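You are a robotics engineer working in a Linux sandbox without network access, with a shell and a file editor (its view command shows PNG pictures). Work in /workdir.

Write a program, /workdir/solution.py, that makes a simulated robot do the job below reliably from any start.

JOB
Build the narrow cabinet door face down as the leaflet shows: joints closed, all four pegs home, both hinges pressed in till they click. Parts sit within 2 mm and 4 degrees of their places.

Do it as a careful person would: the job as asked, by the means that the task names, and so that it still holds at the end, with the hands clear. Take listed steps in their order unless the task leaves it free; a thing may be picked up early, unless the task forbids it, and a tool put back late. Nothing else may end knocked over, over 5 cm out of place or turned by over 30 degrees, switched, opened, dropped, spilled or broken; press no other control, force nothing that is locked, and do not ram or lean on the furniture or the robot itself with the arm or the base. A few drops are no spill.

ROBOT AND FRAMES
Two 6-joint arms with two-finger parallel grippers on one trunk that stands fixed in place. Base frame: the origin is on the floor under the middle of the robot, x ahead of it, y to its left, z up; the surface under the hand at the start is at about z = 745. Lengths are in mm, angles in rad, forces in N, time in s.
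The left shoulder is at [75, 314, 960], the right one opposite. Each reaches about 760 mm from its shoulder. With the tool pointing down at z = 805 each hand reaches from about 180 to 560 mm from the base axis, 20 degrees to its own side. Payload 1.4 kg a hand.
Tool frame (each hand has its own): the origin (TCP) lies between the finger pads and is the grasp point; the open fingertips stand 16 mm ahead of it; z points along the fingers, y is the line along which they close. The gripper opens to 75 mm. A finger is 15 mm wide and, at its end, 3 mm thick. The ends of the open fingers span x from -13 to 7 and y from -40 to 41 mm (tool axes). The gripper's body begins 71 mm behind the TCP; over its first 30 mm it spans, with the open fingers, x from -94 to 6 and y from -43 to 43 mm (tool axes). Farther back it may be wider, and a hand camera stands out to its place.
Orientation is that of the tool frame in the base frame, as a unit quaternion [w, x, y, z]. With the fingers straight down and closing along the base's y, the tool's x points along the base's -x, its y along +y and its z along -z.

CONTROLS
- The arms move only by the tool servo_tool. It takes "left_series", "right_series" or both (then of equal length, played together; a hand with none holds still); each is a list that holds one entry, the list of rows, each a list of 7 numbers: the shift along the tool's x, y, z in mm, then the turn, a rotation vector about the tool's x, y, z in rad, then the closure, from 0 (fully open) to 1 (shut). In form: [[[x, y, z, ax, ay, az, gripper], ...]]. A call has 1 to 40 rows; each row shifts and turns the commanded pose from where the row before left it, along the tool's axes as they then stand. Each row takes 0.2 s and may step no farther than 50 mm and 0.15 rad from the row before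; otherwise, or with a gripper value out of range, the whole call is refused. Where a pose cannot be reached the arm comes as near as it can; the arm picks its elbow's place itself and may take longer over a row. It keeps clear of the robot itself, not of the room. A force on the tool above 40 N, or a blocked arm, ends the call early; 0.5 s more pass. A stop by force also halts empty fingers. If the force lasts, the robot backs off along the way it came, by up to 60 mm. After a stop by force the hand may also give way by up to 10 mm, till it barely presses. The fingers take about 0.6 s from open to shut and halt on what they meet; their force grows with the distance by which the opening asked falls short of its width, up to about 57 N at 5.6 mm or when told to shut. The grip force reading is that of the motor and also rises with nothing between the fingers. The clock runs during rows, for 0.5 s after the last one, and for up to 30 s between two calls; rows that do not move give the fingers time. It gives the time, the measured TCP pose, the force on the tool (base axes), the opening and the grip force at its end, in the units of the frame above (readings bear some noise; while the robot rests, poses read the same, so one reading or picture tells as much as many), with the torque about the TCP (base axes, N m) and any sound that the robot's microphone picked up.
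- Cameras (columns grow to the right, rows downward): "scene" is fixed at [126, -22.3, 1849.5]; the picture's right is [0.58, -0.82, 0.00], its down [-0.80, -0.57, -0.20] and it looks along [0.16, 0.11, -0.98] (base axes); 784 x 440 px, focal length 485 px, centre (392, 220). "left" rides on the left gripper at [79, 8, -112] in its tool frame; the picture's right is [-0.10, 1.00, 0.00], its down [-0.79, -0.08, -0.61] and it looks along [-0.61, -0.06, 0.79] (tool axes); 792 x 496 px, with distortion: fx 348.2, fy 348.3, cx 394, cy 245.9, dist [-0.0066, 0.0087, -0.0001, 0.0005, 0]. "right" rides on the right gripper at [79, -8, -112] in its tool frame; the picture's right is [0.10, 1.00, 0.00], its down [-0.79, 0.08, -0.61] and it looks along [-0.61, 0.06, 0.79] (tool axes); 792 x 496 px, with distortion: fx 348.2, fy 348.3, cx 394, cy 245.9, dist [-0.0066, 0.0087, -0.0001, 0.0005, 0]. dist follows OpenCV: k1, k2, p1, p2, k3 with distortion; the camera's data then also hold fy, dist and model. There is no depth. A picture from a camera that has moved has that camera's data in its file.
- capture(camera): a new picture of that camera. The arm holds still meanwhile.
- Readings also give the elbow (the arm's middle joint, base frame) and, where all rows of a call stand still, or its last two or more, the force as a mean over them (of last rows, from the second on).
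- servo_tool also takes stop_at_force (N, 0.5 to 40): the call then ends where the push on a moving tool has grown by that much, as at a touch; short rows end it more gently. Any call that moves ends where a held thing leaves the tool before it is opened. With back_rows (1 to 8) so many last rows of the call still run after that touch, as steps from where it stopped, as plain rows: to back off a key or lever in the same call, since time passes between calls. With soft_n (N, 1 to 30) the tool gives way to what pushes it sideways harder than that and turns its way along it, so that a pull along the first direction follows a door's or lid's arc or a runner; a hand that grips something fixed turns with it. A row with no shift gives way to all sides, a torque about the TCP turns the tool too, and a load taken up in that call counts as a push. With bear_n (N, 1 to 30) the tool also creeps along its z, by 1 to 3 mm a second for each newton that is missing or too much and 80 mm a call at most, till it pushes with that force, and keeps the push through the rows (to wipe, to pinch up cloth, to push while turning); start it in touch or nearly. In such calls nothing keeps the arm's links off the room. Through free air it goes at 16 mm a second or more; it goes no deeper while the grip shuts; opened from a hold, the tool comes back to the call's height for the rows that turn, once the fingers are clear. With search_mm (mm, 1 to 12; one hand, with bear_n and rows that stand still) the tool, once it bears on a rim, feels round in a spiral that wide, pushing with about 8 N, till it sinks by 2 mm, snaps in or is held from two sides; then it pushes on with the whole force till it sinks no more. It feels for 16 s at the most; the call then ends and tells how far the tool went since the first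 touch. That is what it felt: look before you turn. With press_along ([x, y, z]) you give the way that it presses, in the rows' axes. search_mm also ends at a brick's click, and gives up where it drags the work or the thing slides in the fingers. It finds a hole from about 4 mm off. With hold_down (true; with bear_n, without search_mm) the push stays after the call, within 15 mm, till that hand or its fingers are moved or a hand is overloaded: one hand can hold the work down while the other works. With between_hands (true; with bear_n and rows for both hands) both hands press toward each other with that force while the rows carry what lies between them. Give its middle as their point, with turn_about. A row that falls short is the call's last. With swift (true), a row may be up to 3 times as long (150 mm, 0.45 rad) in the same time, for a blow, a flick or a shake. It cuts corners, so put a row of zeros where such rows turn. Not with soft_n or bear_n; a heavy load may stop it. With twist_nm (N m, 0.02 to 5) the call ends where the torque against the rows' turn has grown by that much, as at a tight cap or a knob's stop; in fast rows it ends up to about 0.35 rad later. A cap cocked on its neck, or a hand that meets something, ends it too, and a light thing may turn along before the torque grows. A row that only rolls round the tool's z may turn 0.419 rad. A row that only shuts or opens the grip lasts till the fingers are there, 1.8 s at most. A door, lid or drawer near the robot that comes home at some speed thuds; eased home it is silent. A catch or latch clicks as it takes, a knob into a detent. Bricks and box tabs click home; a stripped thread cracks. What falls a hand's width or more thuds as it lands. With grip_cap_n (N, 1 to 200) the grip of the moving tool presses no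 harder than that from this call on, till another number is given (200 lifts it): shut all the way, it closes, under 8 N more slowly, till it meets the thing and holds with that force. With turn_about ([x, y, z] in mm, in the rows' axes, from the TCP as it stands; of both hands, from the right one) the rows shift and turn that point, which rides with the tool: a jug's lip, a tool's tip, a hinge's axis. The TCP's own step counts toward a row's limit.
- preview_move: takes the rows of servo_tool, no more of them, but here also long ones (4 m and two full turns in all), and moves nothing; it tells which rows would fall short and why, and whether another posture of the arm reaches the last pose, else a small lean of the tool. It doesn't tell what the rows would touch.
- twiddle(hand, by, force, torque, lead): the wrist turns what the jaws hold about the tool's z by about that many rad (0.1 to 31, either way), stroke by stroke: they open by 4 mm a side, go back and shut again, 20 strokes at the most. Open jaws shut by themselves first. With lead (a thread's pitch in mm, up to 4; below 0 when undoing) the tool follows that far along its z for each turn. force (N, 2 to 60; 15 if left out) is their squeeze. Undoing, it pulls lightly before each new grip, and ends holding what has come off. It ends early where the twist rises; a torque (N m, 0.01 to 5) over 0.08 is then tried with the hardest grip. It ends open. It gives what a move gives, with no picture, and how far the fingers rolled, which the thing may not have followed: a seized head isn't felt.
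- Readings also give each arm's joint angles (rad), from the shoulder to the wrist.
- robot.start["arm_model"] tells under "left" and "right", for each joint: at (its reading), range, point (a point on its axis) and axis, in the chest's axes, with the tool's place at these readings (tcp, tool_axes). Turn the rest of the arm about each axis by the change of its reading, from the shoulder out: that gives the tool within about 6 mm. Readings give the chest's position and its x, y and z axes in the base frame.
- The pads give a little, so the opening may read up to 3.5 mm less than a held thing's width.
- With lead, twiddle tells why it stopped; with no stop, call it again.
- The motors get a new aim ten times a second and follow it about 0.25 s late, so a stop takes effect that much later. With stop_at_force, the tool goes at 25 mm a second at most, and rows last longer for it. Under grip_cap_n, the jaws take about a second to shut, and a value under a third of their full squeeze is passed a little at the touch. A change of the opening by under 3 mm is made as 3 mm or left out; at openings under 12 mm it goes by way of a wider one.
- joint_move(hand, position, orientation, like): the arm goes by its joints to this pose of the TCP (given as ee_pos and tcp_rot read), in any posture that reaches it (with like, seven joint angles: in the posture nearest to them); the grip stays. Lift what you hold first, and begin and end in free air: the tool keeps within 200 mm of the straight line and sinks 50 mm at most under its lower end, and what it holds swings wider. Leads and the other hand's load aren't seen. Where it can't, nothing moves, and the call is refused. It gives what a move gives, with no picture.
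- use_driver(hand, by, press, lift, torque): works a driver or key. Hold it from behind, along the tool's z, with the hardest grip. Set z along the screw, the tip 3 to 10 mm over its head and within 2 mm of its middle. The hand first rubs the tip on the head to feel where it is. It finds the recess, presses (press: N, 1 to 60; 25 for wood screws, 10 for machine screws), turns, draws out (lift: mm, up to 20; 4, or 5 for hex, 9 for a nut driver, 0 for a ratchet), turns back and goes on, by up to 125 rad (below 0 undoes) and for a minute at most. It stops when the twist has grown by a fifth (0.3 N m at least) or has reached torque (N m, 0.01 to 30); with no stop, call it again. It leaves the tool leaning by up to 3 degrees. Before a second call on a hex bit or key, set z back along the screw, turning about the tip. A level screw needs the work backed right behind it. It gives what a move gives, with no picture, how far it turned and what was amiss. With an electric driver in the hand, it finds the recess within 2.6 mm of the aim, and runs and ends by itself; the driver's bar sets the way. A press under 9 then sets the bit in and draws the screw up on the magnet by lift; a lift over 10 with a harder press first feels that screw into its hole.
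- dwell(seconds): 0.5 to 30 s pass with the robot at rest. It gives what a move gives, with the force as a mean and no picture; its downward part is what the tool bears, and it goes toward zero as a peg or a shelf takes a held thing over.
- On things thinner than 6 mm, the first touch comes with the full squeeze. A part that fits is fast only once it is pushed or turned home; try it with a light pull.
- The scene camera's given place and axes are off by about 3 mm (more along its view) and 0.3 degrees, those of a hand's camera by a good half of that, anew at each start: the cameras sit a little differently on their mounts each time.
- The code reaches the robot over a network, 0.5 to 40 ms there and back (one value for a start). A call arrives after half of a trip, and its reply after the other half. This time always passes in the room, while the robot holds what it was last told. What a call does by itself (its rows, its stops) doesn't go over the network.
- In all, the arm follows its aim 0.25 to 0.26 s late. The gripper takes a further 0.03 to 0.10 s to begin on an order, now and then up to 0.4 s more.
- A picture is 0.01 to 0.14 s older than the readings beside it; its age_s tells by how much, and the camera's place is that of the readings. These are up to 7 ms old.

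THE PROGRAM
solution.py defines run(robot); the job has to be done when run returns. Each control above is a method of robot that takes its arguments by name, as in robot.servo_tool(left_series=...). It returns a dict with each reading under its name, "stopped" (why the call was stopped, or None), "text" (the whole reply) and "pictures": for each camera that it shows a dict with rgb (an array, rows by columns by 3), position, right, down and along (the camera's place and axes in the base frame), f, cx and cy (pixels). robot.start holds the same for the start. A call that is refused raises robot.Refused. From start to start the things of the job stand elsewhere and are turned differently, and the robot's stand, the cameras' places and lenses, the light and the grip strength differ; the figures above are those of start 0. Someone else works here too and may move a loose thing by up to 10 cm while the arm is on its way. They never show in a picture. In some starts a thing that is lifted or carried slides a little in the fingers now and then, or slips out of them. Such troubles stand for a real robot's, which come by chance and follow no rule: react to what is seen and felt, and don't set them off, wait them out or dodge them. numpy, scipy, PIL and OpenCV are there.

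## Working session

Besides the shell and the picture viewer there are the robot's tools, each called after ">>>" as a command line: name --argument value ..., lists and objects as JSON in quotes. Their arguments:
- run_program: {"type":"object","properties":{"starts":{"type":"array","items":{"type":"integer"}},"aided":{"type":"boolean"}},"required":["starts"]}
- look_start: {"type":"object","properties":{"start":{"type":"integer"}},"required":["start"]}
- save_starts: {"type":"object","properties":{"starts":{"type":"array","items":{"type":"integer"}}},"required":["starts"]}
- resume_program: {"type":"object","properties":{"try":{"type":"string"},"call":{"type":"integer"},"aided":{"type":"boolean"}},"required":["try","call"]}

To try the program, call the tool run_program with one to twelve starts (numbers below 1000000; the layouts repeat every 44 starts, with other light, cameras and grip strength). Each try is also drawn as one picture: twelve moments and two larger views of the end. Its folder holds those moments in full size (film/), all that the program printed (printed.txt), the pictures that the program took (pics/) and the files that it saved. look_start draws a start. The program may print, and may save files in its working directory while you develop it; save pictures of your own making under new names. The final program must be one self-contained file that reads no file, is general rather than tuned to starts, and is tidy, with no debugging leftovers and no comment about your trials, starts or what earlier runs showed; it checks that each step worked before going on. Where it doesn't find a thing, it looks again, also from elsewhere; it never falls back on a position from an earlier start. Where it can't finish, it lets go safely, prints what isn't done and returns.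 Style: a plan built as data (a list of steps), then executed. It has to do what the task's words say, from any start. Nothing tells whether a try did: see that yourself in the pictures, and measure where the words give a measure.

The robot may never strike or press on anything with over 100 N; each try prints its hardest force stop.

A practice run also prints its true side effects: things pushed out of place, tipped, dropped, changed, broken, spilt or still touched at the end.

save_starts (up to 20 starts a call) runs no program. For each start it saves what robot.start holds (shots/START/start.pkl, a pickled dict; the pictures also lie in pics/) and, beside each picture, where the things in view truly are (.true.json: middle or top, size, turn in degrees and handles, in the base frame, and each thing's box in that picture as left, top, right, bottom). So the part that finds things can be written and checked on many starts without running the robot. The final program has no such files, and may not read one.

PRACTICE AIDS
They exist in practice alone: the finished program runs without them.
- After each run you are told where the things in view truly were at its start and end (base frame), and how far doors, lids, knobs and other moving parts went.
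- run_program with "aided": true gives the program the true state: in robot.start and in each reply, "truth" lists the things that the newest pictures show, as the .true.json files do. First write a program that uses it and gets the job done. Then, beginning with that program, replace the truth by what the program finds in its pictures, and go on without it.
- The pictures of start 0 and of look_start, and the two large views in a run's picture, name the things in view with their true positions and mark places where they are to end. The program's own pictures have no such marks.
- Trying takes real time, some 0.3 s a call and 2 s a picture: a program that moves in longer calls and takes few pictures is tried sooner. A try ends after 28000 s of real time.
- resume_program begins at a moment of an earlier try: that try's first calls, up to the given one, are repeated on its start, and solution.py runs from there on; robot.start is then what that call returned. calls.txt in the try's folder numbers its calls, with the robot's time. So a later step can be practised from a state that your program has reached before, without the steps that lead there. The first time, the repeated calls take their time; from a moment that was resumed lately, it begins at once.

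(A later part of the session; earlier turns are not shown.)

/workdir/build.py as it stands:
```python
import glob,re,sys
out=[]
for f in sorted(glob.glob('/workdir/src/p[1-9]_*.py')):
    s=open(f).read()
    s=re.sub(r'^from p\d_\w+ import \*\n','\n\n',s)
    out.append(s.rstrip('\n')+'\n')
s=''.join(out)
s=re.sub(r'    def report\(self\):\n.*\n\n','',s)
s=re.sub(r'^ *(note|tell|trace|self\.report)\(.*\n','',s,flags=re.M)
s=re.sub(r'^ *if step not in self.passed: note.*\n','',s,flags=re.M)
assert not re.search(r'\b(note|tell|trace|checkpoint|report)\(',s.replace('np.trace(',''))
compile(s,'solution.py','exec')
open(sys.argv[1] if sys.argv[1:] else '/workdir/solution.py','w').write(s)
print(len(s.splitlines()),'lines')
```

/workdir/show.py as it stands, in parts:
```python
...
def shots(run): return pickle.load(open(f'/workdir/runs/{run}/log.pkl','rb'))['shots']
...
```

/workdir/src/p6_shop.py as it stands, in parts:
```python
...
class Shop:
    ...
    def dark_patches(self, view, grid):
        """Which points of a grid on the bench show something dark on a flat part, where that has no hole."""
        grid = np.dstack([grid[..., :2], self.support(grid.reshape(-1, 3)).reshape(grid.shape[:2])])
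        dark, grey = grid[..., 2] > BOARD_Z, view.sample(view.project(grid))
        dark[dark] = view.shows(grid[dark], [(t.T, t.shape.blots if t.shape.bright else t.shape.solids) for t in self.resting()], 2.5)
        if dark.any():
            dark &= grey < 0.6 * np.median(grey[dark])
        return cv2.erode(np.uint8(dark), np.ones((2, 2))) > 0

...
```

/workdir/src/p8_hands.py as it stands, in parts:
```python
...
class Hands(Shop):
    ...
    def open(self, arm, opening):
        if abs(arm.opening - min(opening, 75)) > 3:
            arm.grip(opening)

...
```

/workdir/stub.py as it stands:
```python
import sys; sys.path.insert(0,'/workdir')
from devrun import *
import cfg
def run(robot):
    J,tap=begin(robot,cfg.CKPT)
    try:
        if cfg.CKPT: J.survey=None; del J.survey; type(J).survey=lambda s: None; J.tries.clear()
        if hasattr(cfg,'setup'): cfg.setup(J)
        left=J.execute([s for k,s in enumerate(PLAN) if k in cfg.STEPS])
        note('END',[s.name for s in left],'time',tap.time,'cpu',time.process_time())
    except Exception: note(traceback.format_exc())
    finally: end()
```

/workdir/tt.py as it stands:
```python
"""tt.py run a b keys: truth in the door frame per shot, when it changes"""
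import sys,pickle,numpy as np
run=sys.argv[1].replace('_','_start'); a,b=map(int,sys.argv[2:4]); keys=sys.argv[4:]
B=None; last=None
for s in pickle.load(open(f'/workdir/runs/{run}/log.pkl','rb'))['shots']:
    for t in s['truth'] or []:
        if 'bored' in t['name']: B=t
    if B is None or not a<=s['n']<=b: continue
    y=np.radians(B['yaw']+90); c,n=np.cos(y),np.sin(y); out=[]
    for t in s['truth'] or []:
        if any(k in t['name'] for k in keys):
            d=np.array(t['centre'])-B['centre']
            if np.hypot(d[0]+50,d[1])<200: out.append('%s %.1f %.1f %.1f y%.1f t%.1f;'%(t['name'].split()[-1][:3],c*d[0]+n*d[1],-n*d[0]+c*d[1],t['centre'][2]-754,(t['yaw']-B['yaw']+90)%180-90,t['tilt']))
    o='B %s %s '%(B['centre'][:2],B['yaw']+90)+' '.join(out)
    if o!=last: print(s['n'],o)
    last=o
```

```bash
cd /workdir; python3 show.py 032_start30 495 533 -c 2; python3 -c "
from PIL import Image; print(Image.open('/workdir/v/a.png').size)"
```

```text
(1584, 496)
```

View /workdir/v/a.png

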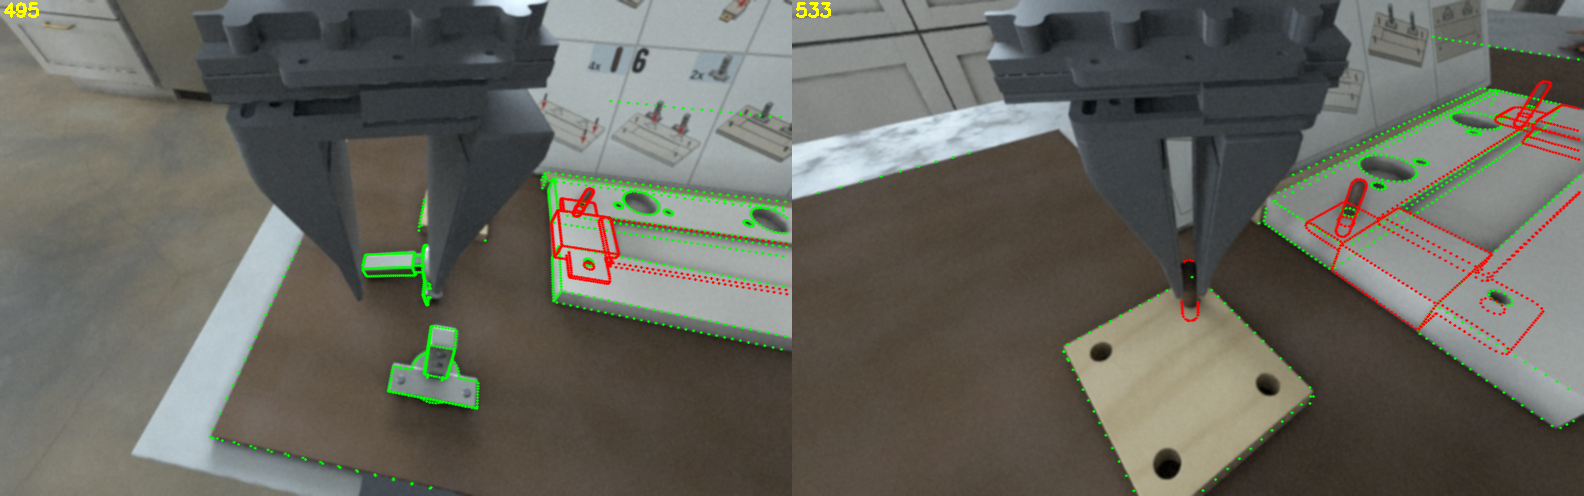

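```bash
cd /workdir; sed -i 's/dark &= grey < 0.6 \* np.median/dark \&= grey < 0.7 * np.median/' src/p6_shop.py; cp stub.py solution.py; cat cfg.py; python3 build.py /tmp/sol.py
```

```text
CKPT=None; STEPS=range(12)
2234 lines
```

>>> run_program --starts '[9,38,10,23,34,29,14,6]' --aided true

```text
start 9: the program ran to its end; ended at 1325 s after 816 calls; force stops 0; side effects: none; picture: runs/037_start9/film.png
truly, at the start (base frame, mm): bored stile middle [461.0, 111.0, 763.0], turned -90.0 degrees; plain stile middle [359.0, 477.0, 763.0], turned 0.0 degrees; door rail middle [271.0, -32.0, 763.0], turned -174.0 degrees; door rail middle [243.0, -162.0, 763.0], turned -31.0 degrees; raised door panel middle [414.0, -173.0, 760.0], turned -90.0 degrees; walnut peg middle [414.0, 392.0, 772.0], turned -90.0 degrees; walnut peg middle [413.0, 347.0, 772.0], turned -90.0 degrees; walnut peg middle [464.0, 391.0, 772.0], turned -90.0 degrees; walnut peg middle [463.0, 346.0, 772.0], turned -90.0 degrees; press-in hinge middle [227.0, 367.0, 766.0], turned 46.0 degrees; press-in hinge middle [322.0, 385.0, 766.0], turned -78.0 degrees; door layout board middle [449.0, 111.0, 756.0], turned -90.0 degrees; cabinet door leaflet middle [612.0, 110.0, 887.0], turned -90.0 degrees
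truly, at the end (base frame, mm): bored stile middle [466.0, 109.0, 763.0], turned -90.0 degrees; plain stile middle [366.0, 109.0, 763.0], turned 90.0 degrees; door rail middle [417.0, 233.0, 763.0], turned -91.0 degrees; door rail middle [415.0, -15.0, 763.0], turned 89.0 degrees; raised door panel middle [418.0, 109.0, 760.0], turned -90.0 degrees; walnut peg middle [377.0, -15.0, 775.0], turned 165.0 degrees; walnut peg middle [455.0, 233.0, 775.0], turned -78.0 degrees; walnut peg middle [454.0, -15.0, 775.0], turned -136.0 degrees; walnut peg middle [379.0, 233.0, 775.0], turned -167.0 degrees; press-in hinge middle [470.0, 171.0, 798.0], turned -91.0 degrees; press-in hinge middle [469.0, 46.0, 798.0], turned -90.0 degrees; folded orange t-shirt middle [354.0, -481.0, 774.0], turned -89.0 degrees; folded orange t-shirt middle [362.0, -478.0, 754.0], turned -91.0 degrees; door layout board middle [449.0, 111.0, 756.0], turned -90.0 degrees; cabinet door leaflet middle [612.0, 110.0, 887.0], turned -90.0 degrees

start 38: the program ran to its end; ended at 1556 s after 926 calls; force stops 0; side effects: none; picture: runs/037_start38/film.png
truly, at the start (base frame, mm): bored stile middle [560.0, -42.0, 763.0], turned -90.0 degrees; plain stile middle [582.0, 343.0, 763.0], turned 174.0 degrees; door rail middle [342.0, -130.0, 763.0], turned 34.0 degrees; door rail middle [342.0, -366.0, 763.0], turned 35.0 degrees; raised door panel middle [515.0, -327.0, 760.0], turned -90.0 degrees; walnut peg middle [509.0, 238.0, 772.0], turned -90.0 degrees; walnut peg middle [509.0, 193.0, 772.0], turned -90.0 degrees; walnut peg middle [559.0, 238.0, 772.0], turned -90.0 degrees; walnut peg middle [559.0, 193.0, 772.0], turned -90.0 degrees; press-in hinge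 middle [317.0, 240.0, 766.0], turned -32.0 degrees; press-in hinge middle [448.0, 215.0, 766.0], turned 44.0 degrees; door layout board middle [547.0, -42.0, 756.0], turned -90.0 degrees; cabinet door leaflet middle [710.0, -41.0, 887.0], turned -90.0 degrees
truly, at the end (base frame, mm): bored stile middle [564.0, -33.0, 763.0], turned -90.0 degrees; plain stile middle [463.0, -33.0, 763.0], turned 90.0 degrees; door rail middle [513.0, 91.0, 763.0], turned -90.0 degrees; door rail middle [514.0, -157.0, 763.0], turned 90.0 degrees; raised door panel middle [514.0, -34.0, 760.0], turned 90.0 degrees; walnut peg middle [475.0, 91.0, 775.0], turned -124.0 degrees; walnut peg middle [552.0, 91.0, 775.0], turned -56.0 degrees; press-in hinge middle [567.0, 29.0, 798.0], turned -90.0 degrees; press-in hinge middle [567.0, -95.0, 798.0], turned -90.0 degrees; folded orange t-shirt middle [454.0, -631.0, 774.0], turned -89.0 degrees; folded orange t-shirt middle [462.0, -628.0, 754.0], turned -91.0 degrees
Setback: the right arm was stopped: stopped in row 6 (right hand): the held thing left the tool; the commanded pose is now the measured one
Setback: the right arm was stopped: stopped in row 7 (right hand): the arm was blocked (hand on something outside); the commanded pose is now the measured one
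Setback: the right arm was stopped: stopped in row 8 (right hand): the arm was blocked (hand on something outside); the commanded pose is now the measured one
Setback: the left arm was stopped: stopped in row 6 (left hand): the held thing left the tool; the commanded pose is now the measured one

start 10: the program ran to its end; ended at 860 s after 469 calls; force stops 0; side effects: none; picture: runs/037_start10/film.png
truly, at the start (base frame, mm): bored stile middle [600.0, -4.0, 763.0], turned -90.0 degrees; plain stile middle [496.0, 361.0, 763.0], turned 0.0 degrees; door rail middle [403.0, -153.0, 763.0], turned -36.0 degrees; door rail middle [410.0, -339.0, 763.0], turned 90.0 degrees; raised door panel middle [555.0, -289.0, 760.0], turned -90.0 degrees; walnut peg middle [551.0, 276.0, 772.0], turned -90.0 degrees; walnut peg middle [551.0, 231.0, 772.0], turned -90.0 degrees; walnut peg middle [601.0, 276.0, 772.0], turned -90.0 degrees; walnut peg middle [601.0, 231.0, 772.0], turned -90.0 degrees; press-in hinge middle [390.0, 254.0, 790.0], turned -90.0 degrees; press-in hinge middle [484.0, 279.0, 766.0], turned -164.0 degrees; door layout board middle [588.0, -4.0, 756.0], turned -90.0 degrees
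truly, at the end (base frame, mm): bored stile middle [606.0, -6.0, 763.0], turned -90.0 degrees; plain stile middle [496.0, 361.0, 763.0], turned 0.0 degrees; door rail middle [555.0, 116.0, 763.0], turned -88.0 degrees; door rail middle [556.0, -130.0, 763.0], turned 90.0 degrees; raised door panel middle [556.0, -7.0, 760.0], turned -90.0 degrees; walnut peg middle [551.0, 276.0, 772.0], turned -90.0 degrees; walnut peg middle [551.0, 231.0, 772.0], turned -90.0 degrees; walnut peg middle [601.0, 276.0, 772.0], turned -90.0 degrees; walnut peg middle [601.0, 231.0, 772.0], turned -90.0 degrees; press-in hinge middle [390.0, 254.0, 790.0], turned -90.0 degrees; press-in hinge middle [484.0, 279.0, 766.0], turned -164.0 degrees; folded orange t-shirt middle [504.0, -581.0, 774.0], turned -89.0 degrees; folded orange t-shirt middle [512.0, -578.0, 754.0], turned -91.0 degrees
Setback: the rail is not where it was

start 23: the program ran to its end; ended at 950 s after 314 calls; force stops 0; side effects: none; picture: runs/037_start23/film.png
truly, at the start (base frame, mm): bored stile middle [451.0, 96.0, 763.0], turned -90.0 degrees; plain stile middle [422.0, 501.0, 763.0], turned 169.0 degrees; door rail middle [260.0, -139.0, 763.0], turned -90.0 degrees; door rail middle [237.0, 7.0, 763.0], turned 26.0 degrees; raised door panel middle [405.0, -189.0, 760.0], turned -90.0 degrees; walnut peg middle [401.0, 376.0, 772.0], turned -90.0 degrees; walnut peg middle [401.0, 331.0, 772.0], turned -90.0 degrees; walnut peg middle [451.0, 376.0, 772.0], turned -90.0 degrees; walnut peg middle [451.0, 331.0, 772.0], turned -90.0 degrees; press-in hinge middle [190.0, 268.0, 760.0], turned 87.0 degrees; press-in hinge middle [332.0, 381.0, 766.0], turned 86.0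 degrees; door layout board middle [438.0, 96.0, 756.0], turned -90.0 degrees; cabinet door leaflet middle [601.0, 96.0, 887.0], turned -90.0 degrees
truly, at the end (base frame, mm): bored stile middle [451.0, 96.0, 763.0], turned -90.0 degrees; plain stile middle [422.0, 501.0, 763.0], turned 169.0 degrees; door rail middle [260.0, -139.0, 763.0], turned -90.0 degrees; door rail middle [237.0, 7.0, 763.0], turned 26.0 degrees; raised door panel middle [405.0, -189.0, 760.0], turned -90.0 degrees; walnut peg middle [401.0, 376.0, 772.0], turned -90.0 degrees; walnut peg middle [401.0, 331.0, 772.0], turned -90.0 degrees; walnut peg middle [451.0, 376.0, 772.0], turned -90.0 degrees; walnut peg middle [451.0, 331.0, 772.0], turned -90.0 degrees; press-in hinge middle [332.0, 381.0, 766.0], turned 86.0 degrees; folded orange t-shirt middle [354.0, -481.0, 774.0], turned -89.0 degrees; folded orange t-shirt middle [362.0, -478.0, 754.0], turned -91.0 degrees; door layout board middle [438.0, 96.0, 756.0], turned -90.0 degrees; cabinet door leaflet middle [601.0, 96.0, 887.0], turned -90.0 degrees
Setback: the hinge is lost
Setback: the hinge is lost
Setback: the hinge is lost

start 34: the program ran to its end; ended at 1038 s after 631 calls; force stops 0; side effects: none; picture: runs/037_start34/film.png
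truly, at the start (base frame, mm): bored stile middle [559.0, 151.0, 763.0], turned -89.0 degrees; plain stile middle [448.0, 514.0, 763.0], turned 1.0 degrees; door rail middle [341.0, -46.0, 763.0], turned 72.0 degrees; door rail middle [363.0, -185.0, 763.0], turned 163.0 degrees; raised door panel middle [519.0, -135.0, 760.0], turned -89.0 degrees; walnut peg middle [505.0, 430.0, 772.0], turned -89.0 degrees; walnut peg middle [505.0, 385.0, 772.0], turned -89.0 degrees; walnut peg middle [555.0, 431.0, 772.0], turned -89.0 degrees; walnut peg middle [555.0, 386.0, 772.0], turned -89.0 degrees; press-in hinge middle [344.0, 406.0, 790.0], turned -89.0 degrees; press-in hinge middle [424.0, 407.0, 790.0], turned -89.0 degrees; door layout board middle [547.0, 151.0, 756.0], turned -89.0 degrees
truly, at the end (base frame, mm): bored stile middle [564.0, 150.0, 763.0], turned -89.0 degrees; plain stile middle [464.0, 148.0, 763.0], turned 91.0 degrees; door rail middle [511.0, 273.0, 763.0], turned -89.0 degrees; door rail middle [517.0, 25.0, 763.0], turned 91.0 degrees; raised door panel middle [515.0, 148.0, 760.0], turned 91.0 degrees; walnut peg middle [550.0, 274.0, 775.0], turned -149.0 degrees; walnut peg middle [479.0, 24.0, 775.0], turned -149.0 degrees; walnut peg middle [555.0, 26.0, 775.0], turned -164.0 degrees; press-in hinge middle [568.0, 88.0, 798.0], turned -89.0 degrees; press-in hinge middle [566.0, 212.0, 798.0], turned -89.0 degrees; folded orange t-shirt middle [454.0, -431.0, 774.0], turned -89.0 degrees; folded orange t-shirt middle [463.0, -428.0, 754.0], turned -91.0 degrees; door layout board middle [547.0, 151.0, 756.0], turned -89.0 degrees
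Setback: the bored stile is not where it was
Setback: the bored stile is not where it was
Setback: the bored stile is not where it was
Setback: the bored stile is not where it was
Setback: the bored stile is not where it was
Setback: the bored stile is not where it was
Setback: the bored stile is not where it was
Setback: the bored stile is not where it was

start 29: the program ran to its end; ended at 1764 s after 1064 calls; force stops 0; side effects: none; picture: runs/037_start29/film.png
truly, at the start (base frame, mm): bored stile middle [560.0, 99.0, 763.0], turned -90.0 degrees; plain stile middle [457.0, 464.0, 763.0], turned 0.0 degrees; door rail middle [352.0, -98.0, 763.0], turned 129.0 degrees; door rail middle [356.0, -221.0, 763.0], turned -121.0 degrees; raised door panel middle [513.0, -186.0, 760.0], turned -90.0 degrees; walnut peg middle [562.0, 379.0, 772.0], turned -90.0 degrees; walnut peg middle [561.0, 334.0, 772.0], turned -90.0 degrees; press-in hinge middle [351.0, 358.0, 790.0], turned -90.0 degrees; press-in hinge middle [411.0, 385.0, 766.0], turned -148.0 degrees; folded orange t-shirt middle [454.0, -481.0, 774.0], turned -89.0 degrees; folded orange t-shirt middle [462.0, -478.0, 754.0], turned -91.0 degrees
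truly, at the end (base frame, mm): bored stile middle [565.0, 102.0, 763.0], turned -91.0 degrees; plain stile middle [465.0, 103.0, 763.0], turned 89.0 degrees; door rail middle [516.0, 227.0, 763.0], turned -91.0 degrees; door rail middle [514.0, -21.0, 763.0], turned 89.0 degrees; raised door panel middle [517.0, 102.0, 760.0], turned 89.0 degrees; walnut peg middle [555.0, 226.0, 775.0], turned -166.0 degrees; walnut peg middle [476.0, -21.0, 775.0], turned -90.0 degrees; walnut peg middle [478.0, 227.0, 775.0], turned -105.0 degrees; press-in hinge middle [569.0, 164.0, 798.0], turned -90.0 degrees; press-in hinge middle [568.0, 40.0, 798.0], turned -91.0 degrees; folded orange t-shirt middle [454.0, -481.0, 774.0], turned -89.0 degrees; folded orange t-shirt middle [462.0, -478.0, 754.0], turned -91.0 degrees; door layout board middle [548.0, 99.0, 756.0], turned -90.0 degrees
Setback: the left arm was stopped: stopped in row 29 (left hand): the held thing left the tool; the commanded pose is now the measured one
Setback: the hinge does not click
Setback: the hinge is not where it was
Setback: the left hand has met something
Setback: the left arm cannot reach that far
Setback: the hinge is not where it was
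Setback: the hinge is not where it was
Setback: the hinge does not find its hole
Setback: the hinge is not where it was

start 14: the program ran to its end; ended at 1264 s after 765 calls; force stops 0; side effects: none; picture: runs/037_start14/film.png
truly, at the start (base frame, mm): bored stile middle [501.0, 46.0, 763.0], turned -90.0 degrees; plain stile middle [413.0, 443.0, 763.0], turned 2.0 degrees; door rail middle [272.0, -64.0, 763.0], turned 25.0 degrees; door rail middle [276.0, -253.0, 763.0], turned 153.0 degrees; raised door panel middle [455.0, -239.0, 760.0], turned -90.0 degrees; walnut peg middle [451.0, 326.0, 772.0], turned -90.0 degrees; walnut peg middle [451.0, 281.0, 772.0], turned -90.0 degrees; walnut peg middle [501.0, 326.0, 772.0], turned -90.0 degrees; walnut peg middle [501.0, 281.0, 772.0], turned -90.0 degrees; press-in hinge middle [594.0, 327.0, 766.0], turned 32.0 degrees; press-in hinge middle [386.0, 323.0, 766.0], turned -137.0 degrees; door layout board middle [488.0, 46.0, 756.0], turned -90.0 degrees; cabinet door leaflet middle [651.0, 46.0, 887.0], turned -90.0 degrees
truly, at the end (base frame, mm): bored stile middle [506.0, 44.0, 763.0], turned -90.0 degrees; plain stile middle [406.0, 44.0, 763.0], turned 90.0 degrees; door rail middle [456.0, 167.0, 763.0], turned -90.0 degrees; door rail middle [456.0, -81.0, 763.0], turned 90.0 degrees; raised door panel middle [455.0, 44.0, 760.0], turned -90.0 degrees; walnut peg middle [418.0, 168.0, 775.0], turned -120.0 degrees; walnut peg middle [494.0, 168.0, 775.0], turned -75.0 degrees; walnut peg middle [418.0, -80.0, 775.0], turned -180.0 degrees; walnut peg middle [494.0, -80.0, 775.0], turned -75.0 degrees; press-in hinge middle [509.0, -18.0, 798.0], turned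 -90.0 degrees; press-in hinge middle [509.0, 106.0, 798.0], turned -90.0 degrees; folded orange t-shirt middle [404.0, -531.0, 774.0], turned -89.0 degrees; folded orange t-shirt middle [412.0, -528.0, 754.0], turned -91.0 degrees; door layout board middle [488.0, 46.0, 756.0], turned -90.0 degrees
Setback: the left arm was stopped: stopped in row 5 (left hand): the held thing left the tool; the commanded pose is now the measured one
Setback: the left arm was stopped: stopped in row 7 (left hand): the held thing left the tool; the commanded pose is now the measured one

start 6: the program ran to its end; ended at 1142 s after 726 calls; force stops 0; side effects: none; picture: runs/037_start6/film.png
truly, at the start (base frame, mm): bored stile middle [501.0, 146.0, 763.0], turned -90.0 degrees; plain stile middle [396.0, 511.0, 763.0], turned 0.0 degrees; door rail middle [310.0, -89.0, 763.0], turned -90.0 degrees; door rail middle [293.0, -206.0, 763.0], turned 90.0 degrees; raised door panel middle [455.0, -139.0, 760.0], turned -90.0 degrees; walnut peg middle [451.0, 426.0, 772.0], turned -90.0 degrees; walnut peg middle [451.0, 381.0, 772.0], turned -90.0 degrees; walnut peg middle [501.0, 426.0, 772.0], turned -90.0 degrees; walnut peg middle [501.0, 381.0, 772.0], turned -90.0 degrees; press-in hinge middle [242.0, 264.0, 760.0], turned 91.0 degrees; press-in hinge middle [372.0, 430.0, 766.0], turned -90.0 degrees; door layout board middle [488.0, 146.0, 756.0], turned -90.0 degrees; cabinet door leaflet middle [651.0, 146.0, 887.0], turned -90.0 degrees
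truly, at the end (base frame, mm): bored stile middle [505.0, 149.0, 763.0], turned -90.0 degrees; plain stile middle [405.0, 150.0, 763.0], turned 90.0 degrees; door rail middle [455.0, 274.0, 763.0], turned -91.0 degrees; door rail middle [455.0, 26.0, 763.0], turned 89.0 degrees; raised door panel middle [456.0, 149.0, 760.0], turned -90.0 degrees; walnut peg middle [417.0, 26.0, 775.0], turned -120.0 degrees; walnut peg middle [493.0, 273.0, 775.0], turned -79.0 degrees; walnut peg middle [493.0, 25.0, 775.0], turned -167.0 degrees; press-in hinge middle [508.0, 87.0, 798.0], turned -90.0 degrees; press-in hinge middle [508.0, 211.0, 798.0], turned -90.0 degrees; folded orange t-shirt middle [404.0, -431.0, 774.0], turned -89.0 degrees; folded orange t-shirt middle [413.0, -428.0, 754.0], turned -91.0 degrees; door layout board middle [488.0, 146.0, 756.0], turned -90.0 degrees
```

```bash
cd /workdir; for s in 9 38 14 6 34 29 10 23; do echo "== $s"; grep -e PASSED -e SETBACK -e END -e find -e Error runs/037_start$s/notes.txt | cut -c1-110 | sed 's/PASSED //; s/the . . //' | tr '\n' ';' | cut -c1-1100; echo; done; tail -5 runs/037_start10/notes.txt
```

```text
== 9
[32] find plain stile True;[34] find panel True;[38] find rail True;[40] find hinge True;[44] bored stile against the fence;[97] left rail;[153] right rail;[215] panel;[287] plain stile;[376] far left peg;[424] far right peg;[479] near right peg;[525] near left peg;[592] left hinge;[677] right hinge;[814] panel centred;[816] END [] time 1325.50 cpu 190.51;

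== 38
[32] find plain stile True;[34] find panel True;[38] find rail True;[40] find rail True;[42] bored stile against the fence;[102] left rail;[112] SETBACK the right arm was stopped: stopped in row 6 (right hand): the held thing left the tool; the comm;[116] find rail True;[166] right rail;[243] find hinge True;[247] panel;[321] SETBACK the right arm was stopped: stopped in row 7 (right hand): the arm was blocked (hand on something;[355] SETBACK the right arm was stopped: stopped in row 8 (right hand): the arm was blocked (hand on something;[358] plain stile;[402] far left peg;[470] far right peg;[535] near right peg;[582] near left peg;[648] left hinge;[677] SETBACK the left arm was stopped: stopped in row 6 (left hand): the held thing left the tool; the comman;[681] find hinge True;[748] right hinge;[924] panel centred;[926] END [] time 1555.60 cpu 157.66;

== 14
[32] find plain stile True;[34] find panel True;[38] find rail True;[40] bored stile against the fence;[71] SETBACK the left arm was stopped: stopped in row 5 (left hand): the held thing left the tool; the command;[75] find rail True;[90] SETBACK the left arm was stopped: stopped in row 7 (left hand): the held thing left the tool; the command;[94] find rail True;[157] left rail;[199] right rail;[261] panel;[348] plain stile;[400] far left peg;[459] far right peg;[519] near right peg;[557] near left peg;[619] left hinge;[713] right hinge;[763] panel centred;[765] END [] time 1264.50 cpu 182.98;

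== 6
[32] find plain stile True;[34] find panel True;[38] find rail True;[40] bored stile against the fence;[94] left rail;[158] right rail;[238] find panel True;[240] panel;[319] plain stile;[360] far left peg;[408] far right peg;[455] near right peg;[507] near left peg;[574] left hinge;[644] right hinge;[724] panel centred;[726] END [] time 1141.70 cpu 129.66;

== 34
[33] find plain stile True;[35] find panel True;[39] find rail True;[41] bored stile against the fence;[106] left rail;[154] right rail;[239] panel;[298] plain stile;[342] far left peg;[384] far right peg;[430] near right peg;[497] near left peg;[541] left hinge;[581] right hinge;[583] SETBACK the bored stile is not where it was;[585] find bored stile True;[589] SETBACK the bored stile is not where it was;[591] find bored stile True;[595] SETBACK the bored stile is not where it was;[597] find bored stile True;[601] SETBACK the bored stile is not where it was;[603] find bored stile True;[607] SETBACK the bored stile is not where it was;[609] find bored stile True;[613] SETBACK the bored stile is not where it was;[615] find bored stile True;[619] SETBACK the bored stile is not where it was;[621] find bored stile True;[625] SETBACK the bored stile is not where it was;[627] find bored stile True;[631] END ['panel centred'] time 1037.80 cpu 149.13;

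== 29
[32] find plain stile True;[34] find panel True;[38] find rail True;[40] bored stile against the fence;[56] SETBACK the left arm was stopped: stopped in row 29 (left hand): the held thing left the tool; the comman;[60] find rail True;[106] left rail;[171] right rail;[262] panel;[328] plain stile;[376] far left peg;[432] far right peg;[487] near right peg;[527] near left peg;[571] left hinge;[668] SETBACK the hinge does not click;[682] find hinge True;[698] SETBACK the hinge is not where it was;[700] find hinge True;[716] SETBACK the left hand has met something;[722] SETBACK the left arm cannot reach that far;[729] SETBACK the hinge is not where it was;[731] find hinge True;[741] SETBACK the hinge is not where it was;[743] find hinge True;[920] SETBACK the hinge does not find its hole;[936] SETBACK the hinge is not where it was;[938] find hinge True;[1008] right hinge;[1062] panel centred;[1064] END [] time 1764.10 cpu 214.47;

== 10
[32] find plain stile True;[34] find panel True;[38] find rail True;[40] bored stile against the fence;[44] SETBACK the rail is not where it was;[46] find rail True;[118] left rail;[168] right rail;[469] END ['panel', 'plain stile', 'far left peg', 'far right peg', 'near right peg', 'near left peg', 'left h;

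== 23
[34] find plain stile True;[36] find panel True;[40] find rail True;[42] find hinge True;[136] SETBACK the hinge is lost;[138] find hinge False;[216] SETBACK the hinge is lost;[218] find hinge False;[310] SETBACK the hinge is lost;[314] END ['bored stile against the fence', 'left rail', 'right rail', 'panel', 'plain stile', 'far left peg',;

[462] shove 4.92 1.00 [ 4.9  2.5  0.9  4.8 -2.   3.3] [0. 0. 0.] [ 2.17  1.3  -0.83]
[463] shove -1.37 1.00 [ -1.3  -2.3  -3.9 -14.8  20.9   4.5] [-0.    0.37  0.13] [ 1.51  1.49 -0.19]
[467] door pan [-50.   -3.3   0. ] -179.7; rai [-51.  122.9  -0. ] 1.8; rai [ -50.2 -123.8    0.1] 179.7; stile [ 6.3 -1.7  0.1]
[467] TRUTH boredsti [606, -6, 763] y0 t0; plainsti [496, 361, 763] y90 t0; doorrai [555, 116, 763] y2 t0; doorrai [556, -130, 763] y180 t0; doorpan [556, -7, 760] y0 t0;
[469] END ['panel', 'plain stile', 'far left peg', 'far right peg', 'near right peg', 'near left peg', 'left hinge', 'right hinge', 'panel centred'] time 859.80 cpu 154.17
```

```bash
cd /workdir; grep -v -e ' shove ' -e ckpt runs/037_start10/notes.txt | sed -n '8,42p' | cut -c1-200 | grep -v -e STEP -e fetch; for r in runs/03[027]_*; do grep -H -A3 ' tips ' $r/notes.txt | grep -v shove | sed 's/array//g; s/runs.//; s/.notes.txt//' | cut -c1-120; done | grep tips
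```

```text
[44] SETBACK the rail is not where it was
[46] find rail True
[48] confirm rail 0 0
[48] unconfirmed rail True 72.11
[50] confirm rail 0.28 0.27
[59] took rail right True 51.20 [-0.51 -0.61 -0.48 -0.09  0.32  0.07]
[79] took rail left True 51.00 [ 0.94  0.18 -0.14  0.28 -0.15 -0.09]
[115] depth [ 0.07 -0.6   0.39 -0.    0.01  0.  ]
[118] door rai [-50.1 124.    0.1] 0.1; stile [ 4.6 -0.3  0. ]
[118] TRUTH boredsti [605, -5, 763] y0 t0; doorrai [556, 119, 763] y0 t0; doorrai [410, -339, 763] y180 t0;
[118] PASSED left rail
[128] took rail right True 51.00 [ 0.38 -0.04  0.19 -0.04  0.13 -0.08]
[165] depth [-0.71  0.77  0.48 -0.    0.01 -0.  ]
[168] door rai [-50.1 124.2   0.1] 0.1; rai [ -50.4 -123.9    0.2] 179.7; stile [ 5.8 -1.7  0.1]
[168] TRUTH boredsti [606, -6, 763] y0 t0; doorrai [555, 118, 763] y-1 t0; doorrai [556, -130, 763] y180 t0;
[168] PASSED right rail
[177] took panel right True 58.00 [ 0.14 -0.18 -0.55  0.79 -0.03 -0.1 ]
[214] door pan [-70.4  -3.4   0.2] 180.0; rai [-50.1 124.    0.1] 0.1; rai [ -50.3 -124.3    0.2] 179.9; stile [ 5.9 -0.1  0.1]
[214] TRUTH boredsti [606, -6, 763] y0 t0; doorrai [555, 116, 763] y2 t0; doorrai [556, -130, 763] y180 t0; doorpan [536, -8, 760] y0 t0;
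[214] push right 70 [ 0.64  0.   -0.77] [-15.14   0.    20.49]
[248] door pan [-52.8  -3.4   0. ] 179.8; rai [-51.8 121.6   0.1] 0.8; rai [ -50.4 -124.7    0.2] 179.9; stile [ 6.3 -1.8  0.1]
[248] TRUTH boredsti [606, -6, 763] y0 t0; plainsti [496, 361, 763] y90 t0; doorrai [555, 116, 763] y2 t0; doorrai [556, -130, 763] y180 t0; doorpan [553, -7, 760] y0 t0;
[248] push right 70 [ 0.64  0.   -0.77] [-15.14   0.    20.49]
[262] door pan [-51.3  -3.2   0. ] -179.6; rai [-51.1 122.3   0.1] 0.9; rai [ -50.4 -124.3    0.1] 179.8; stile [ 6.4 -1.7  0.1]
[262] TRUTH boredsti [606, -6, 763] y0 t0; plainsti [496, 361, 763] y90 t0; doorrai [555, 116, 763] y2 t0; doorrai [556, -130, 763] y180 t0; doorpan [555, -7, 760] y0 t0;
030_start22:[233] tips [([-102.08,  124.57,    0.02]), ([-102.41, -123.92,    0.09])]
032_start0:[265] tips [([-102.35,  124.52,   -0.03]), ([-102.31, -122.79,    0.01])]
032_start30:[230] tips [([-101.82, -124.22,    0.02]), ([-102.35,  123.36,    0.13])]
032_start38:[319] tips [([-102.09,  124.06,   -0.07]), ([-102.51, -123.6 ,   -0.08])]
032_start9:[284] tips [([-102.1 ,  123.72,    0.03]), ([-102.02, -123.65,    0.03])]
037_start14:[292] tips [([-102.18,  123.91,    0.05]), ([-102.43, -123.62,    0.13])]
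037_start29:[276] tips [([-102.1 , -124.18,    0.01]), ([-102.33,  123.64,    0.  ])]
037_start34:[253] tips [([-101.81,  123.89,   -0.03]), ([-102.46, -122.72,   -0.02])]
037_start38:[279] tips [([-102.21,  122.93,    0.02]), ([-102.37, -122.56,   -0.01])]
037_start6:[272] tips [([-101.92,  124.37,    0.03]), ([-102.15, -124.02,    0.03])]
037_start9:[228] tips [([-102.06,  124.74,   -0.03]), ([-102.35, -123.21,    0.15])]
```

```bash
cd /workdir; sed -n '/^\[177\]/,/^\[214\] door/p' runs/037_start10/notes.txt | cut -c1-150; python3 tt.py 037_10 177 216 panel rail bored | cut -c1-220 | head -20; python3 - <<'EOF'
from show import shots
print([s['n'] for s in shots('037_start10') if 170<s['n']<220])
EOF
```

```text
[177] took panel right True 58.00 [ 0.14 -0.18 -0.55  0.79 -0.03 -0.1 ]
[188] shove 37.74 0.00 [37.7  0.  -2.9 -2.8  5.5 -3.4] [0. 0. 0.] [1.33 0.7  0.05]
[189] shove 38.23 1.00 [38.2 -0.8 -0.2 -0.9  0.7 -3.1] [0. 0. 0.] [3.1  0.75 0.06]
[190] shove 30.54 0.60 [30.5  1.  -3.2 -5.3 12.6  6.7] [0. 0. 0.] [2.66 1.28 0.49]
[191] shove 29.51 0.60 [29.5  0.3 -0.8 -3.5  6.1 -0. ] [-0.    0.12 -0.2 ] [ 3.36  1.22 -0.15]
[192] shove 24.64 0.36 [24.6  0.2 -0.6 -3.2  6.7 -0.2] [-0.    0.06 -0.1 ] [2.95 0.76 0.57]
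[193] shove 21.29 0.36 [21.3 -0.5 -1.2 -2.7  6.8 -1.5] [-0.    0.03 -0.05] [3.11 0.93 0.26]
[194] shove 18.81 0.36 [18.8 -1.2 -0.2 -1.1  4.5 -4.7] [-0.    0.02 -0.02] [3.47 1.11 0.63]
[195] shove 18.07 0.36 [18.1 -0.3 -0.3 -1.7  4.2 -1.5] [ 0.   -0.18 -0.04] [ 2.64  0.65 -0.12]
[196] shove 14.07 0.22 [14.1  1.7 -0.4 -0.4  2.   3. ] [ 0.   -0.09 -0.02] [3.32 0.78 0.4 ]
[197] shove 14.32 0.22 [14.3  1.7 -0.5  0.2  2.   2.8] [-0.    0.14 -0.04] [ 1.15  0.62 -0.47]
[198] shove 14.18 0.22 [14.2  1.4 -1.  -1.6  2.1  0.7] [-0.    0.38 -0.07] [ 3.21  1.64 -0.03]
[199] shove 16.18 0.22 [16.2 -1.7 -0.9 -1.1  2.  -5.9] [-0.    0.57 -0.13] [2.69 1.43 0.33]
[200] shove 14.77 0.22 [14.8 -1.5 -2.3 -3.7 11.6 -3.2] [-0.    0.3  -0.18] [-3.16 -1.43  1.  ]
[201] shove 14.98 0.22 [15.   1.2 -0.6 -0.4  2.1  1.5] [ 0.    0.06 -0.33] [ 3.56  1.09 -0.08]
[202] shove 12.51 0.22 [12.5  0.1 -1.4 -1.   3.9  1.6] [ 0.    0.03 -0.16] [ 3.68  1.13 -0.12]
[203] shove 9.76 0.22 [ 9.8  0.3 -1.4  0.5  0.9  2.2] [ 0.    0.02 -0.08] [3.67 0.82 0.53]
[204] shove 8.79 0.22 [ 8.8  1.2 -0.4  1.1  1.2  2.3] [ 0.    0.01 -0.04] [3.46 1.26 0.52]
[205] shove 7.70 0.22 [7.7 0.7 0.1 1.1 1.2 2.4] [ 0.    0.   -0.02] [3.69 0.94 0.18]
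[206] shove 6.52 0.22 [ 6.5  0.  -0.7  0.3  3.8  0.2] [ 0.    0.   -0.01] [4.05 1.03 0.48]
[207] shove 4.74 0.22 [ 4.7  0.6 -0.7  0.2  4.1  1.4] [ 0.    0.   -0.01] [3.63 0.95 0.15]
[208] shove 3.54 0.22 [ 3.5 -0.1 -0.4  0.7  3.8 -0.7] [ 0.  0. -0.] [3.79 1.21 0.19]
[209] shove 2.89 1.29 [2.9 0.3 0.3 1.5 1.8 0.4] [ 0.  0. -0.] [3.98 1.05 0.31]
[210] shove -2.68 0.77 [-2.7  0.4 -0.8 -2.8 10.1  2.5] [ 0.  0. -0.] [3.71 0.7  0.84]
[214] door pan [-70.4  -3.4   0.2] 180.0; rai [-50.1 124.    0.1] 0.1; rai [ -50.3 -124.3    0.2] 179.9; stile [ 5.9 -0.1  0.1]
177 B [606.0, -6.0] 0.0 sti 0.0 0.0 9.0 y0.0 t0.0; rai -51.0 124.0 9.0 y-1.0 t0.0; rai -50.0 -124.0 9.0 y0.0 t0.0;
181 B [606.0, -6.0] 0.0 sti 0.0 0.0 9.0 y0.0 t0.0; rai -51.0 124.0 9.0 y-1.0 t0.0; rai -50.0 -124.0 9.0 y0.0 t0.0; pan -117.0 0.0 23.0 y1.0 t1.0;
187 B [606.0, -6.0] 0.0 sti 0.0 0.0 9.0 y0.0 t0.0; rai -51.0 124.0 9.0 y-1.0 t0.0; rai -50.0 -124.0 9.0 y0.0 t0.0; pan -111.0 0.0 8.0 y0.0 t0.0;
214 B [606.0, -6.0] 0.0 sti 0.0 0.0 9.0 y0.0 t0.0; rai -51.0 122.0 9.0 y2.0 t0.0; rai -50.0 -124.0 9.0 y0.0 t0.0; pan -70.0 -2.0 6.0 y0.0 t0.0;
[172, 177, 179, 181, 187, 214, 217]
```

```bash
cd /workdir; sed -n '/^\[247\] PASSED/,/^\[358\] PASSED/p' runs/037_start38/notes.txt | cut -c1-190 | grep -v -e ckpt | awk '!/shove/ || NR%2==0' | sed 's/  */ /g'
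```

```text
[247] PASSED panel
[247] STEP plain stile 1 193.38
[247] fetch plain stile left 7.16 False [ 16.82 386.76 1.32] 3.54 grip [-0. -4.69 20.15] [ 0. 0.34 -0.94]
[254] took plain stile left True 51.90 [-0.18 0.1 0.63 -0. 0.1 -0.11]
[264] fetch plain stile right 1.97 True [-214.77 0.18 -0.01] 0.01 grip [ 0. 3. 19.68] [-0. -0.17 -0.98]
[274] took plain stile right True 51.70 [-0.04 -0.11 1.85 0.06 0.08 0.09]
[279] tips [array([-102.21, 122.93, 0.02]), array([-102.37, -122.56, -0.01])]
[287] shove 15.17 0.00 [15.2 -0.2 -0.7 -0.1 5.9 2.5] [0. 0. 0.] [1.45 0.76 0.21]
[289] shove 13.22 0.00 [13.2 -0.1 -0.8 4.2 -0. -2. ] [-0. -0.35 -0.09] [ 0.84 -0.09 1.32]
[291] shove 8.30 0.00 [ 8.3 -2.4 -1.2 -1.9 -2. -4.9] [-0. -0.09 -0.02] [2.67 1.62 0.95]
[293] shove 6.44 1.00 [ 6.4 0.7 -1.2 0. -1.3 3. ] [-0. -0.22 -0.05] [2.56 1.42 1.85]
[296] door pla [-116.5 1.2 1.4] -179.9; pan [-50.3 -0.1 0. ] -0.4; rai [-50.3 123.4 0. ] 0.4; rai [ -50.5 -123. -0. ] 179.4; stile [ 7. -1.5 0. ]
[299] door pla [-115.9 2.5 0. ] -179.8; pan [-50.3 -0.1 0. ] -0.4; rai [-50.3 123.4 0. ] 0.4; rai [ -50.5 -123. -0. ] 179.4; stile [ 6.8 -1.4 0. ]
[299] push right 70 [ 0.57 0. -0.82] [-14.89 0. 20.8 ]
[304] shove 25.47 0.00 [25.5 -0.9 -0.5 -5. 4.9 -2.2] [0. 0. 0.] [ 1.96 0.76 -0.53]
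[306] shove 24.08 1.00 [24.1 0. 0.7 2.1 -7.9 -8.8] [0. 0. 0.] [ 2. 0.91 -0.62]
[308] shove 18.42 1.00 [18.4 -0.1 -2.3 -0.9 7.1 1.1] [-0. -0.01 -0.27] [ 2.19 1.1 -0.74]
[310] shove 18.09 1.00 [18.1 0.5 -0.8 4.1 1.5 1.2] [-0. -0.14 -1.05] [ 1.56 1.37 -0.61]
[312] shove 13.51 1.00 [13.5 -0.5 -0.9 1.5 2. -2.3] [ 0. 0.09 -0.72] [ 2.02 1.26 -0.77]
[314] shove 9.59 1.00 [ 9.6 -1. -0.3 -3.6 -3.7 -1.7] [-0. -0.1 -0.59] [ 2.23 1.33 -0.86]
[316] shove 8.67 2.35 [ 8.7 0.4 1.4 1.6 -5.2 0.4] [-0. -0.15 0.1 ] [ 1.2 -1.26 0.89]
[318] shove 8.50 4.17 [ 8.5 0.4 0.7 2.5 -0.5 -0.9] [-0. -0.04 0.15] [ 5.3 1. -0.51]
[320] shove 8.87 9.95 [ 8.9 1.4 0.4 5.7 -9. 0.2] [-0. -0.01 0.04] [ 9.84 1.41 -1.02]
[321] SETBACK the right arm was stopped: stopped in row 7 (right hand): the arm was blocked (hand on something outside); the commanded pose is now the measured one
[324] STEP plain stile 2 11.43
[324] push right 70 [ 0.57 0. -0.82] [-14.89 0. 20.8 ]
[327] shove 27.97 0.00 [28. -0. 0. -1.1 -0.7 3.9] [0. 0. 0.] [-0.34 0.2 -1.26]
[329] shove 23.88 0.00 [23.9 0.9 0. 7.9 -3.4 -4.5] [-0. -0.53 -0.29] [ 1.17 0.7 -0.73]
[331] shove 20.16 0.00 [20.2 0.2 1.2 4.9 -3.1 -2. ] [-0. -0.61 -0.44] [ 0.51 -0.27 -0.45]
[333] shove 15.11 0.00 [15.1 -1.2 -0.1 -2.7 1.6 -0.9] [0. 0.05 0.14] [-0.14 0.42 0.98]
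[335] shove 13.41 0.00 [13.4 1.6 1.2 6.8 -5.8 -1.3] [-0. -0.31 -0.1 ] [ 0.34 -0.34 -0.8 ]
[337] shove 11.03 0.00 [11. -2.1 -1.2 -7. 8.9 1.4] [0. 0.22 0.34] [-0.03 0.35 1.09]
[339] shove 12.01 0.00 [12. -0.5 -1.3 5.5 2.4 -1.8] [-0. -0.43 -0.12] [-0.05 -0.3 -0.84]
[341] shove 12.93 0.00 [12.9 -1.2 -0.6 -2.5 5.1 -2.1] [0. 0.13 0.01] [-1.46 -0.39 0.88]
[343] shove 13.20 0.00 [13.2 -0.2 -1. 0.7 0.2 1.5] [-0. -0.25 -0.2 ] [ 1.17 1.49 -0.8 ]
[345] shove 8.73 1.00 [ 8.7 -1. -1.2 -2.9 -0.8 -5.1] [-0. -0.06 -0.05] [ 1.86 1.01 -0.53]
[347] shove 9.17 1.00 [9.2 2.7 1. 7.8 4.2 4.5] [-0. -0.37 -0.42] [ 0.51 -0.4 -0.82]
[349] shove 7.99 1.00 [ 8. 1. -0.1 0.3 2.7 2.8] [ 0. 0.28 -0.23] [ 1.45 0.85 -0.12]
[351] shove 8.95 4.17 [ 9. -0. 0.8 -1.1 -13.2 -4.1] [ 0. 0.07 -0.06] [ 4.77 1.07 -0.61]
[353] shove 7.03 6.63 [ 7. -1.2 0.2 -13.7 3.3 4. ] [0. 0.16 0.14] [ 4.44 -1.25 0.92]
[355] SETBACK the right arm was stopped: stopped in row 8 (right hand): the arm was blocked (hand on something outside); the commanded pose is now the measured one
[358] PASSED plain stile
```

```bash
cd /workdir; python3 - <<'EOF'
from show import shots
for s in shots('037_start34'):
    if 578<s['n']<592: print(s['n'],s['arm'],s['q'].round(2),[(n[:5],sc and round(sc,2)) for n,T,sc,h in s['things'] if n in('bench','bored stile','plain stile')])
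for r in (9,38,14,6,29):
    print(r,[round(sc or 0,2) for s in shots('037_start%d'%r)[-6:] for n,T,sc,h in s['things'] if n=='bench'])
EOF
python3 show.py 037_start34 583 587 -c 2
```

```text
581 left [0.43 0.87 1.11 0.68 0.2  0.41] [('bored', np.float64(0.98)), ('plain', None), ('bench', None)]
583 left [ 0.13  0.93  1.03  1.05  0.21 -0.53] [('bored', np.float64(0.83)), ('plain', np.float64(0.94)), ('bench', None)]
587 left [ 0.3   0.59  1.2   1.07 -0.02  0.03] [('bored', np.float64(0.98)), ('plain', np.float64(0.98)), ('bench', np.float64(0.92))]
589 left [ 0.13  0.92  1.04  1.04  0.21 -0.52] [('bored', np.float64(0.83)), ('plain', np.float64(0.94)), ('bench', None)]
9 [np.float64(0.8), np.float64(0.91), np.float64(0.72), np.float64(0.89), np.float64(0.88), np.float64(0.93)]
38 [np.float64(0.87), np.float64(0.75), np.float64(0.88), np.float64(0.74), np.float64(0.86), np.float64(0.76)]
14 [0, np.float64(0.85), np.float64(0.87), np.float64(0.88), np.float64(0.84), np.float64(0.86)]
6 [0, np.float64(0.94), np.float64(0.86), np.float64(0.91), np.float64(0.82), np.float64(0.93)]
29 [0, np.float64(0.32), np.float64(0.7), np.float64(0.78), np.float64(0.91), np.float64(0.86)]
```

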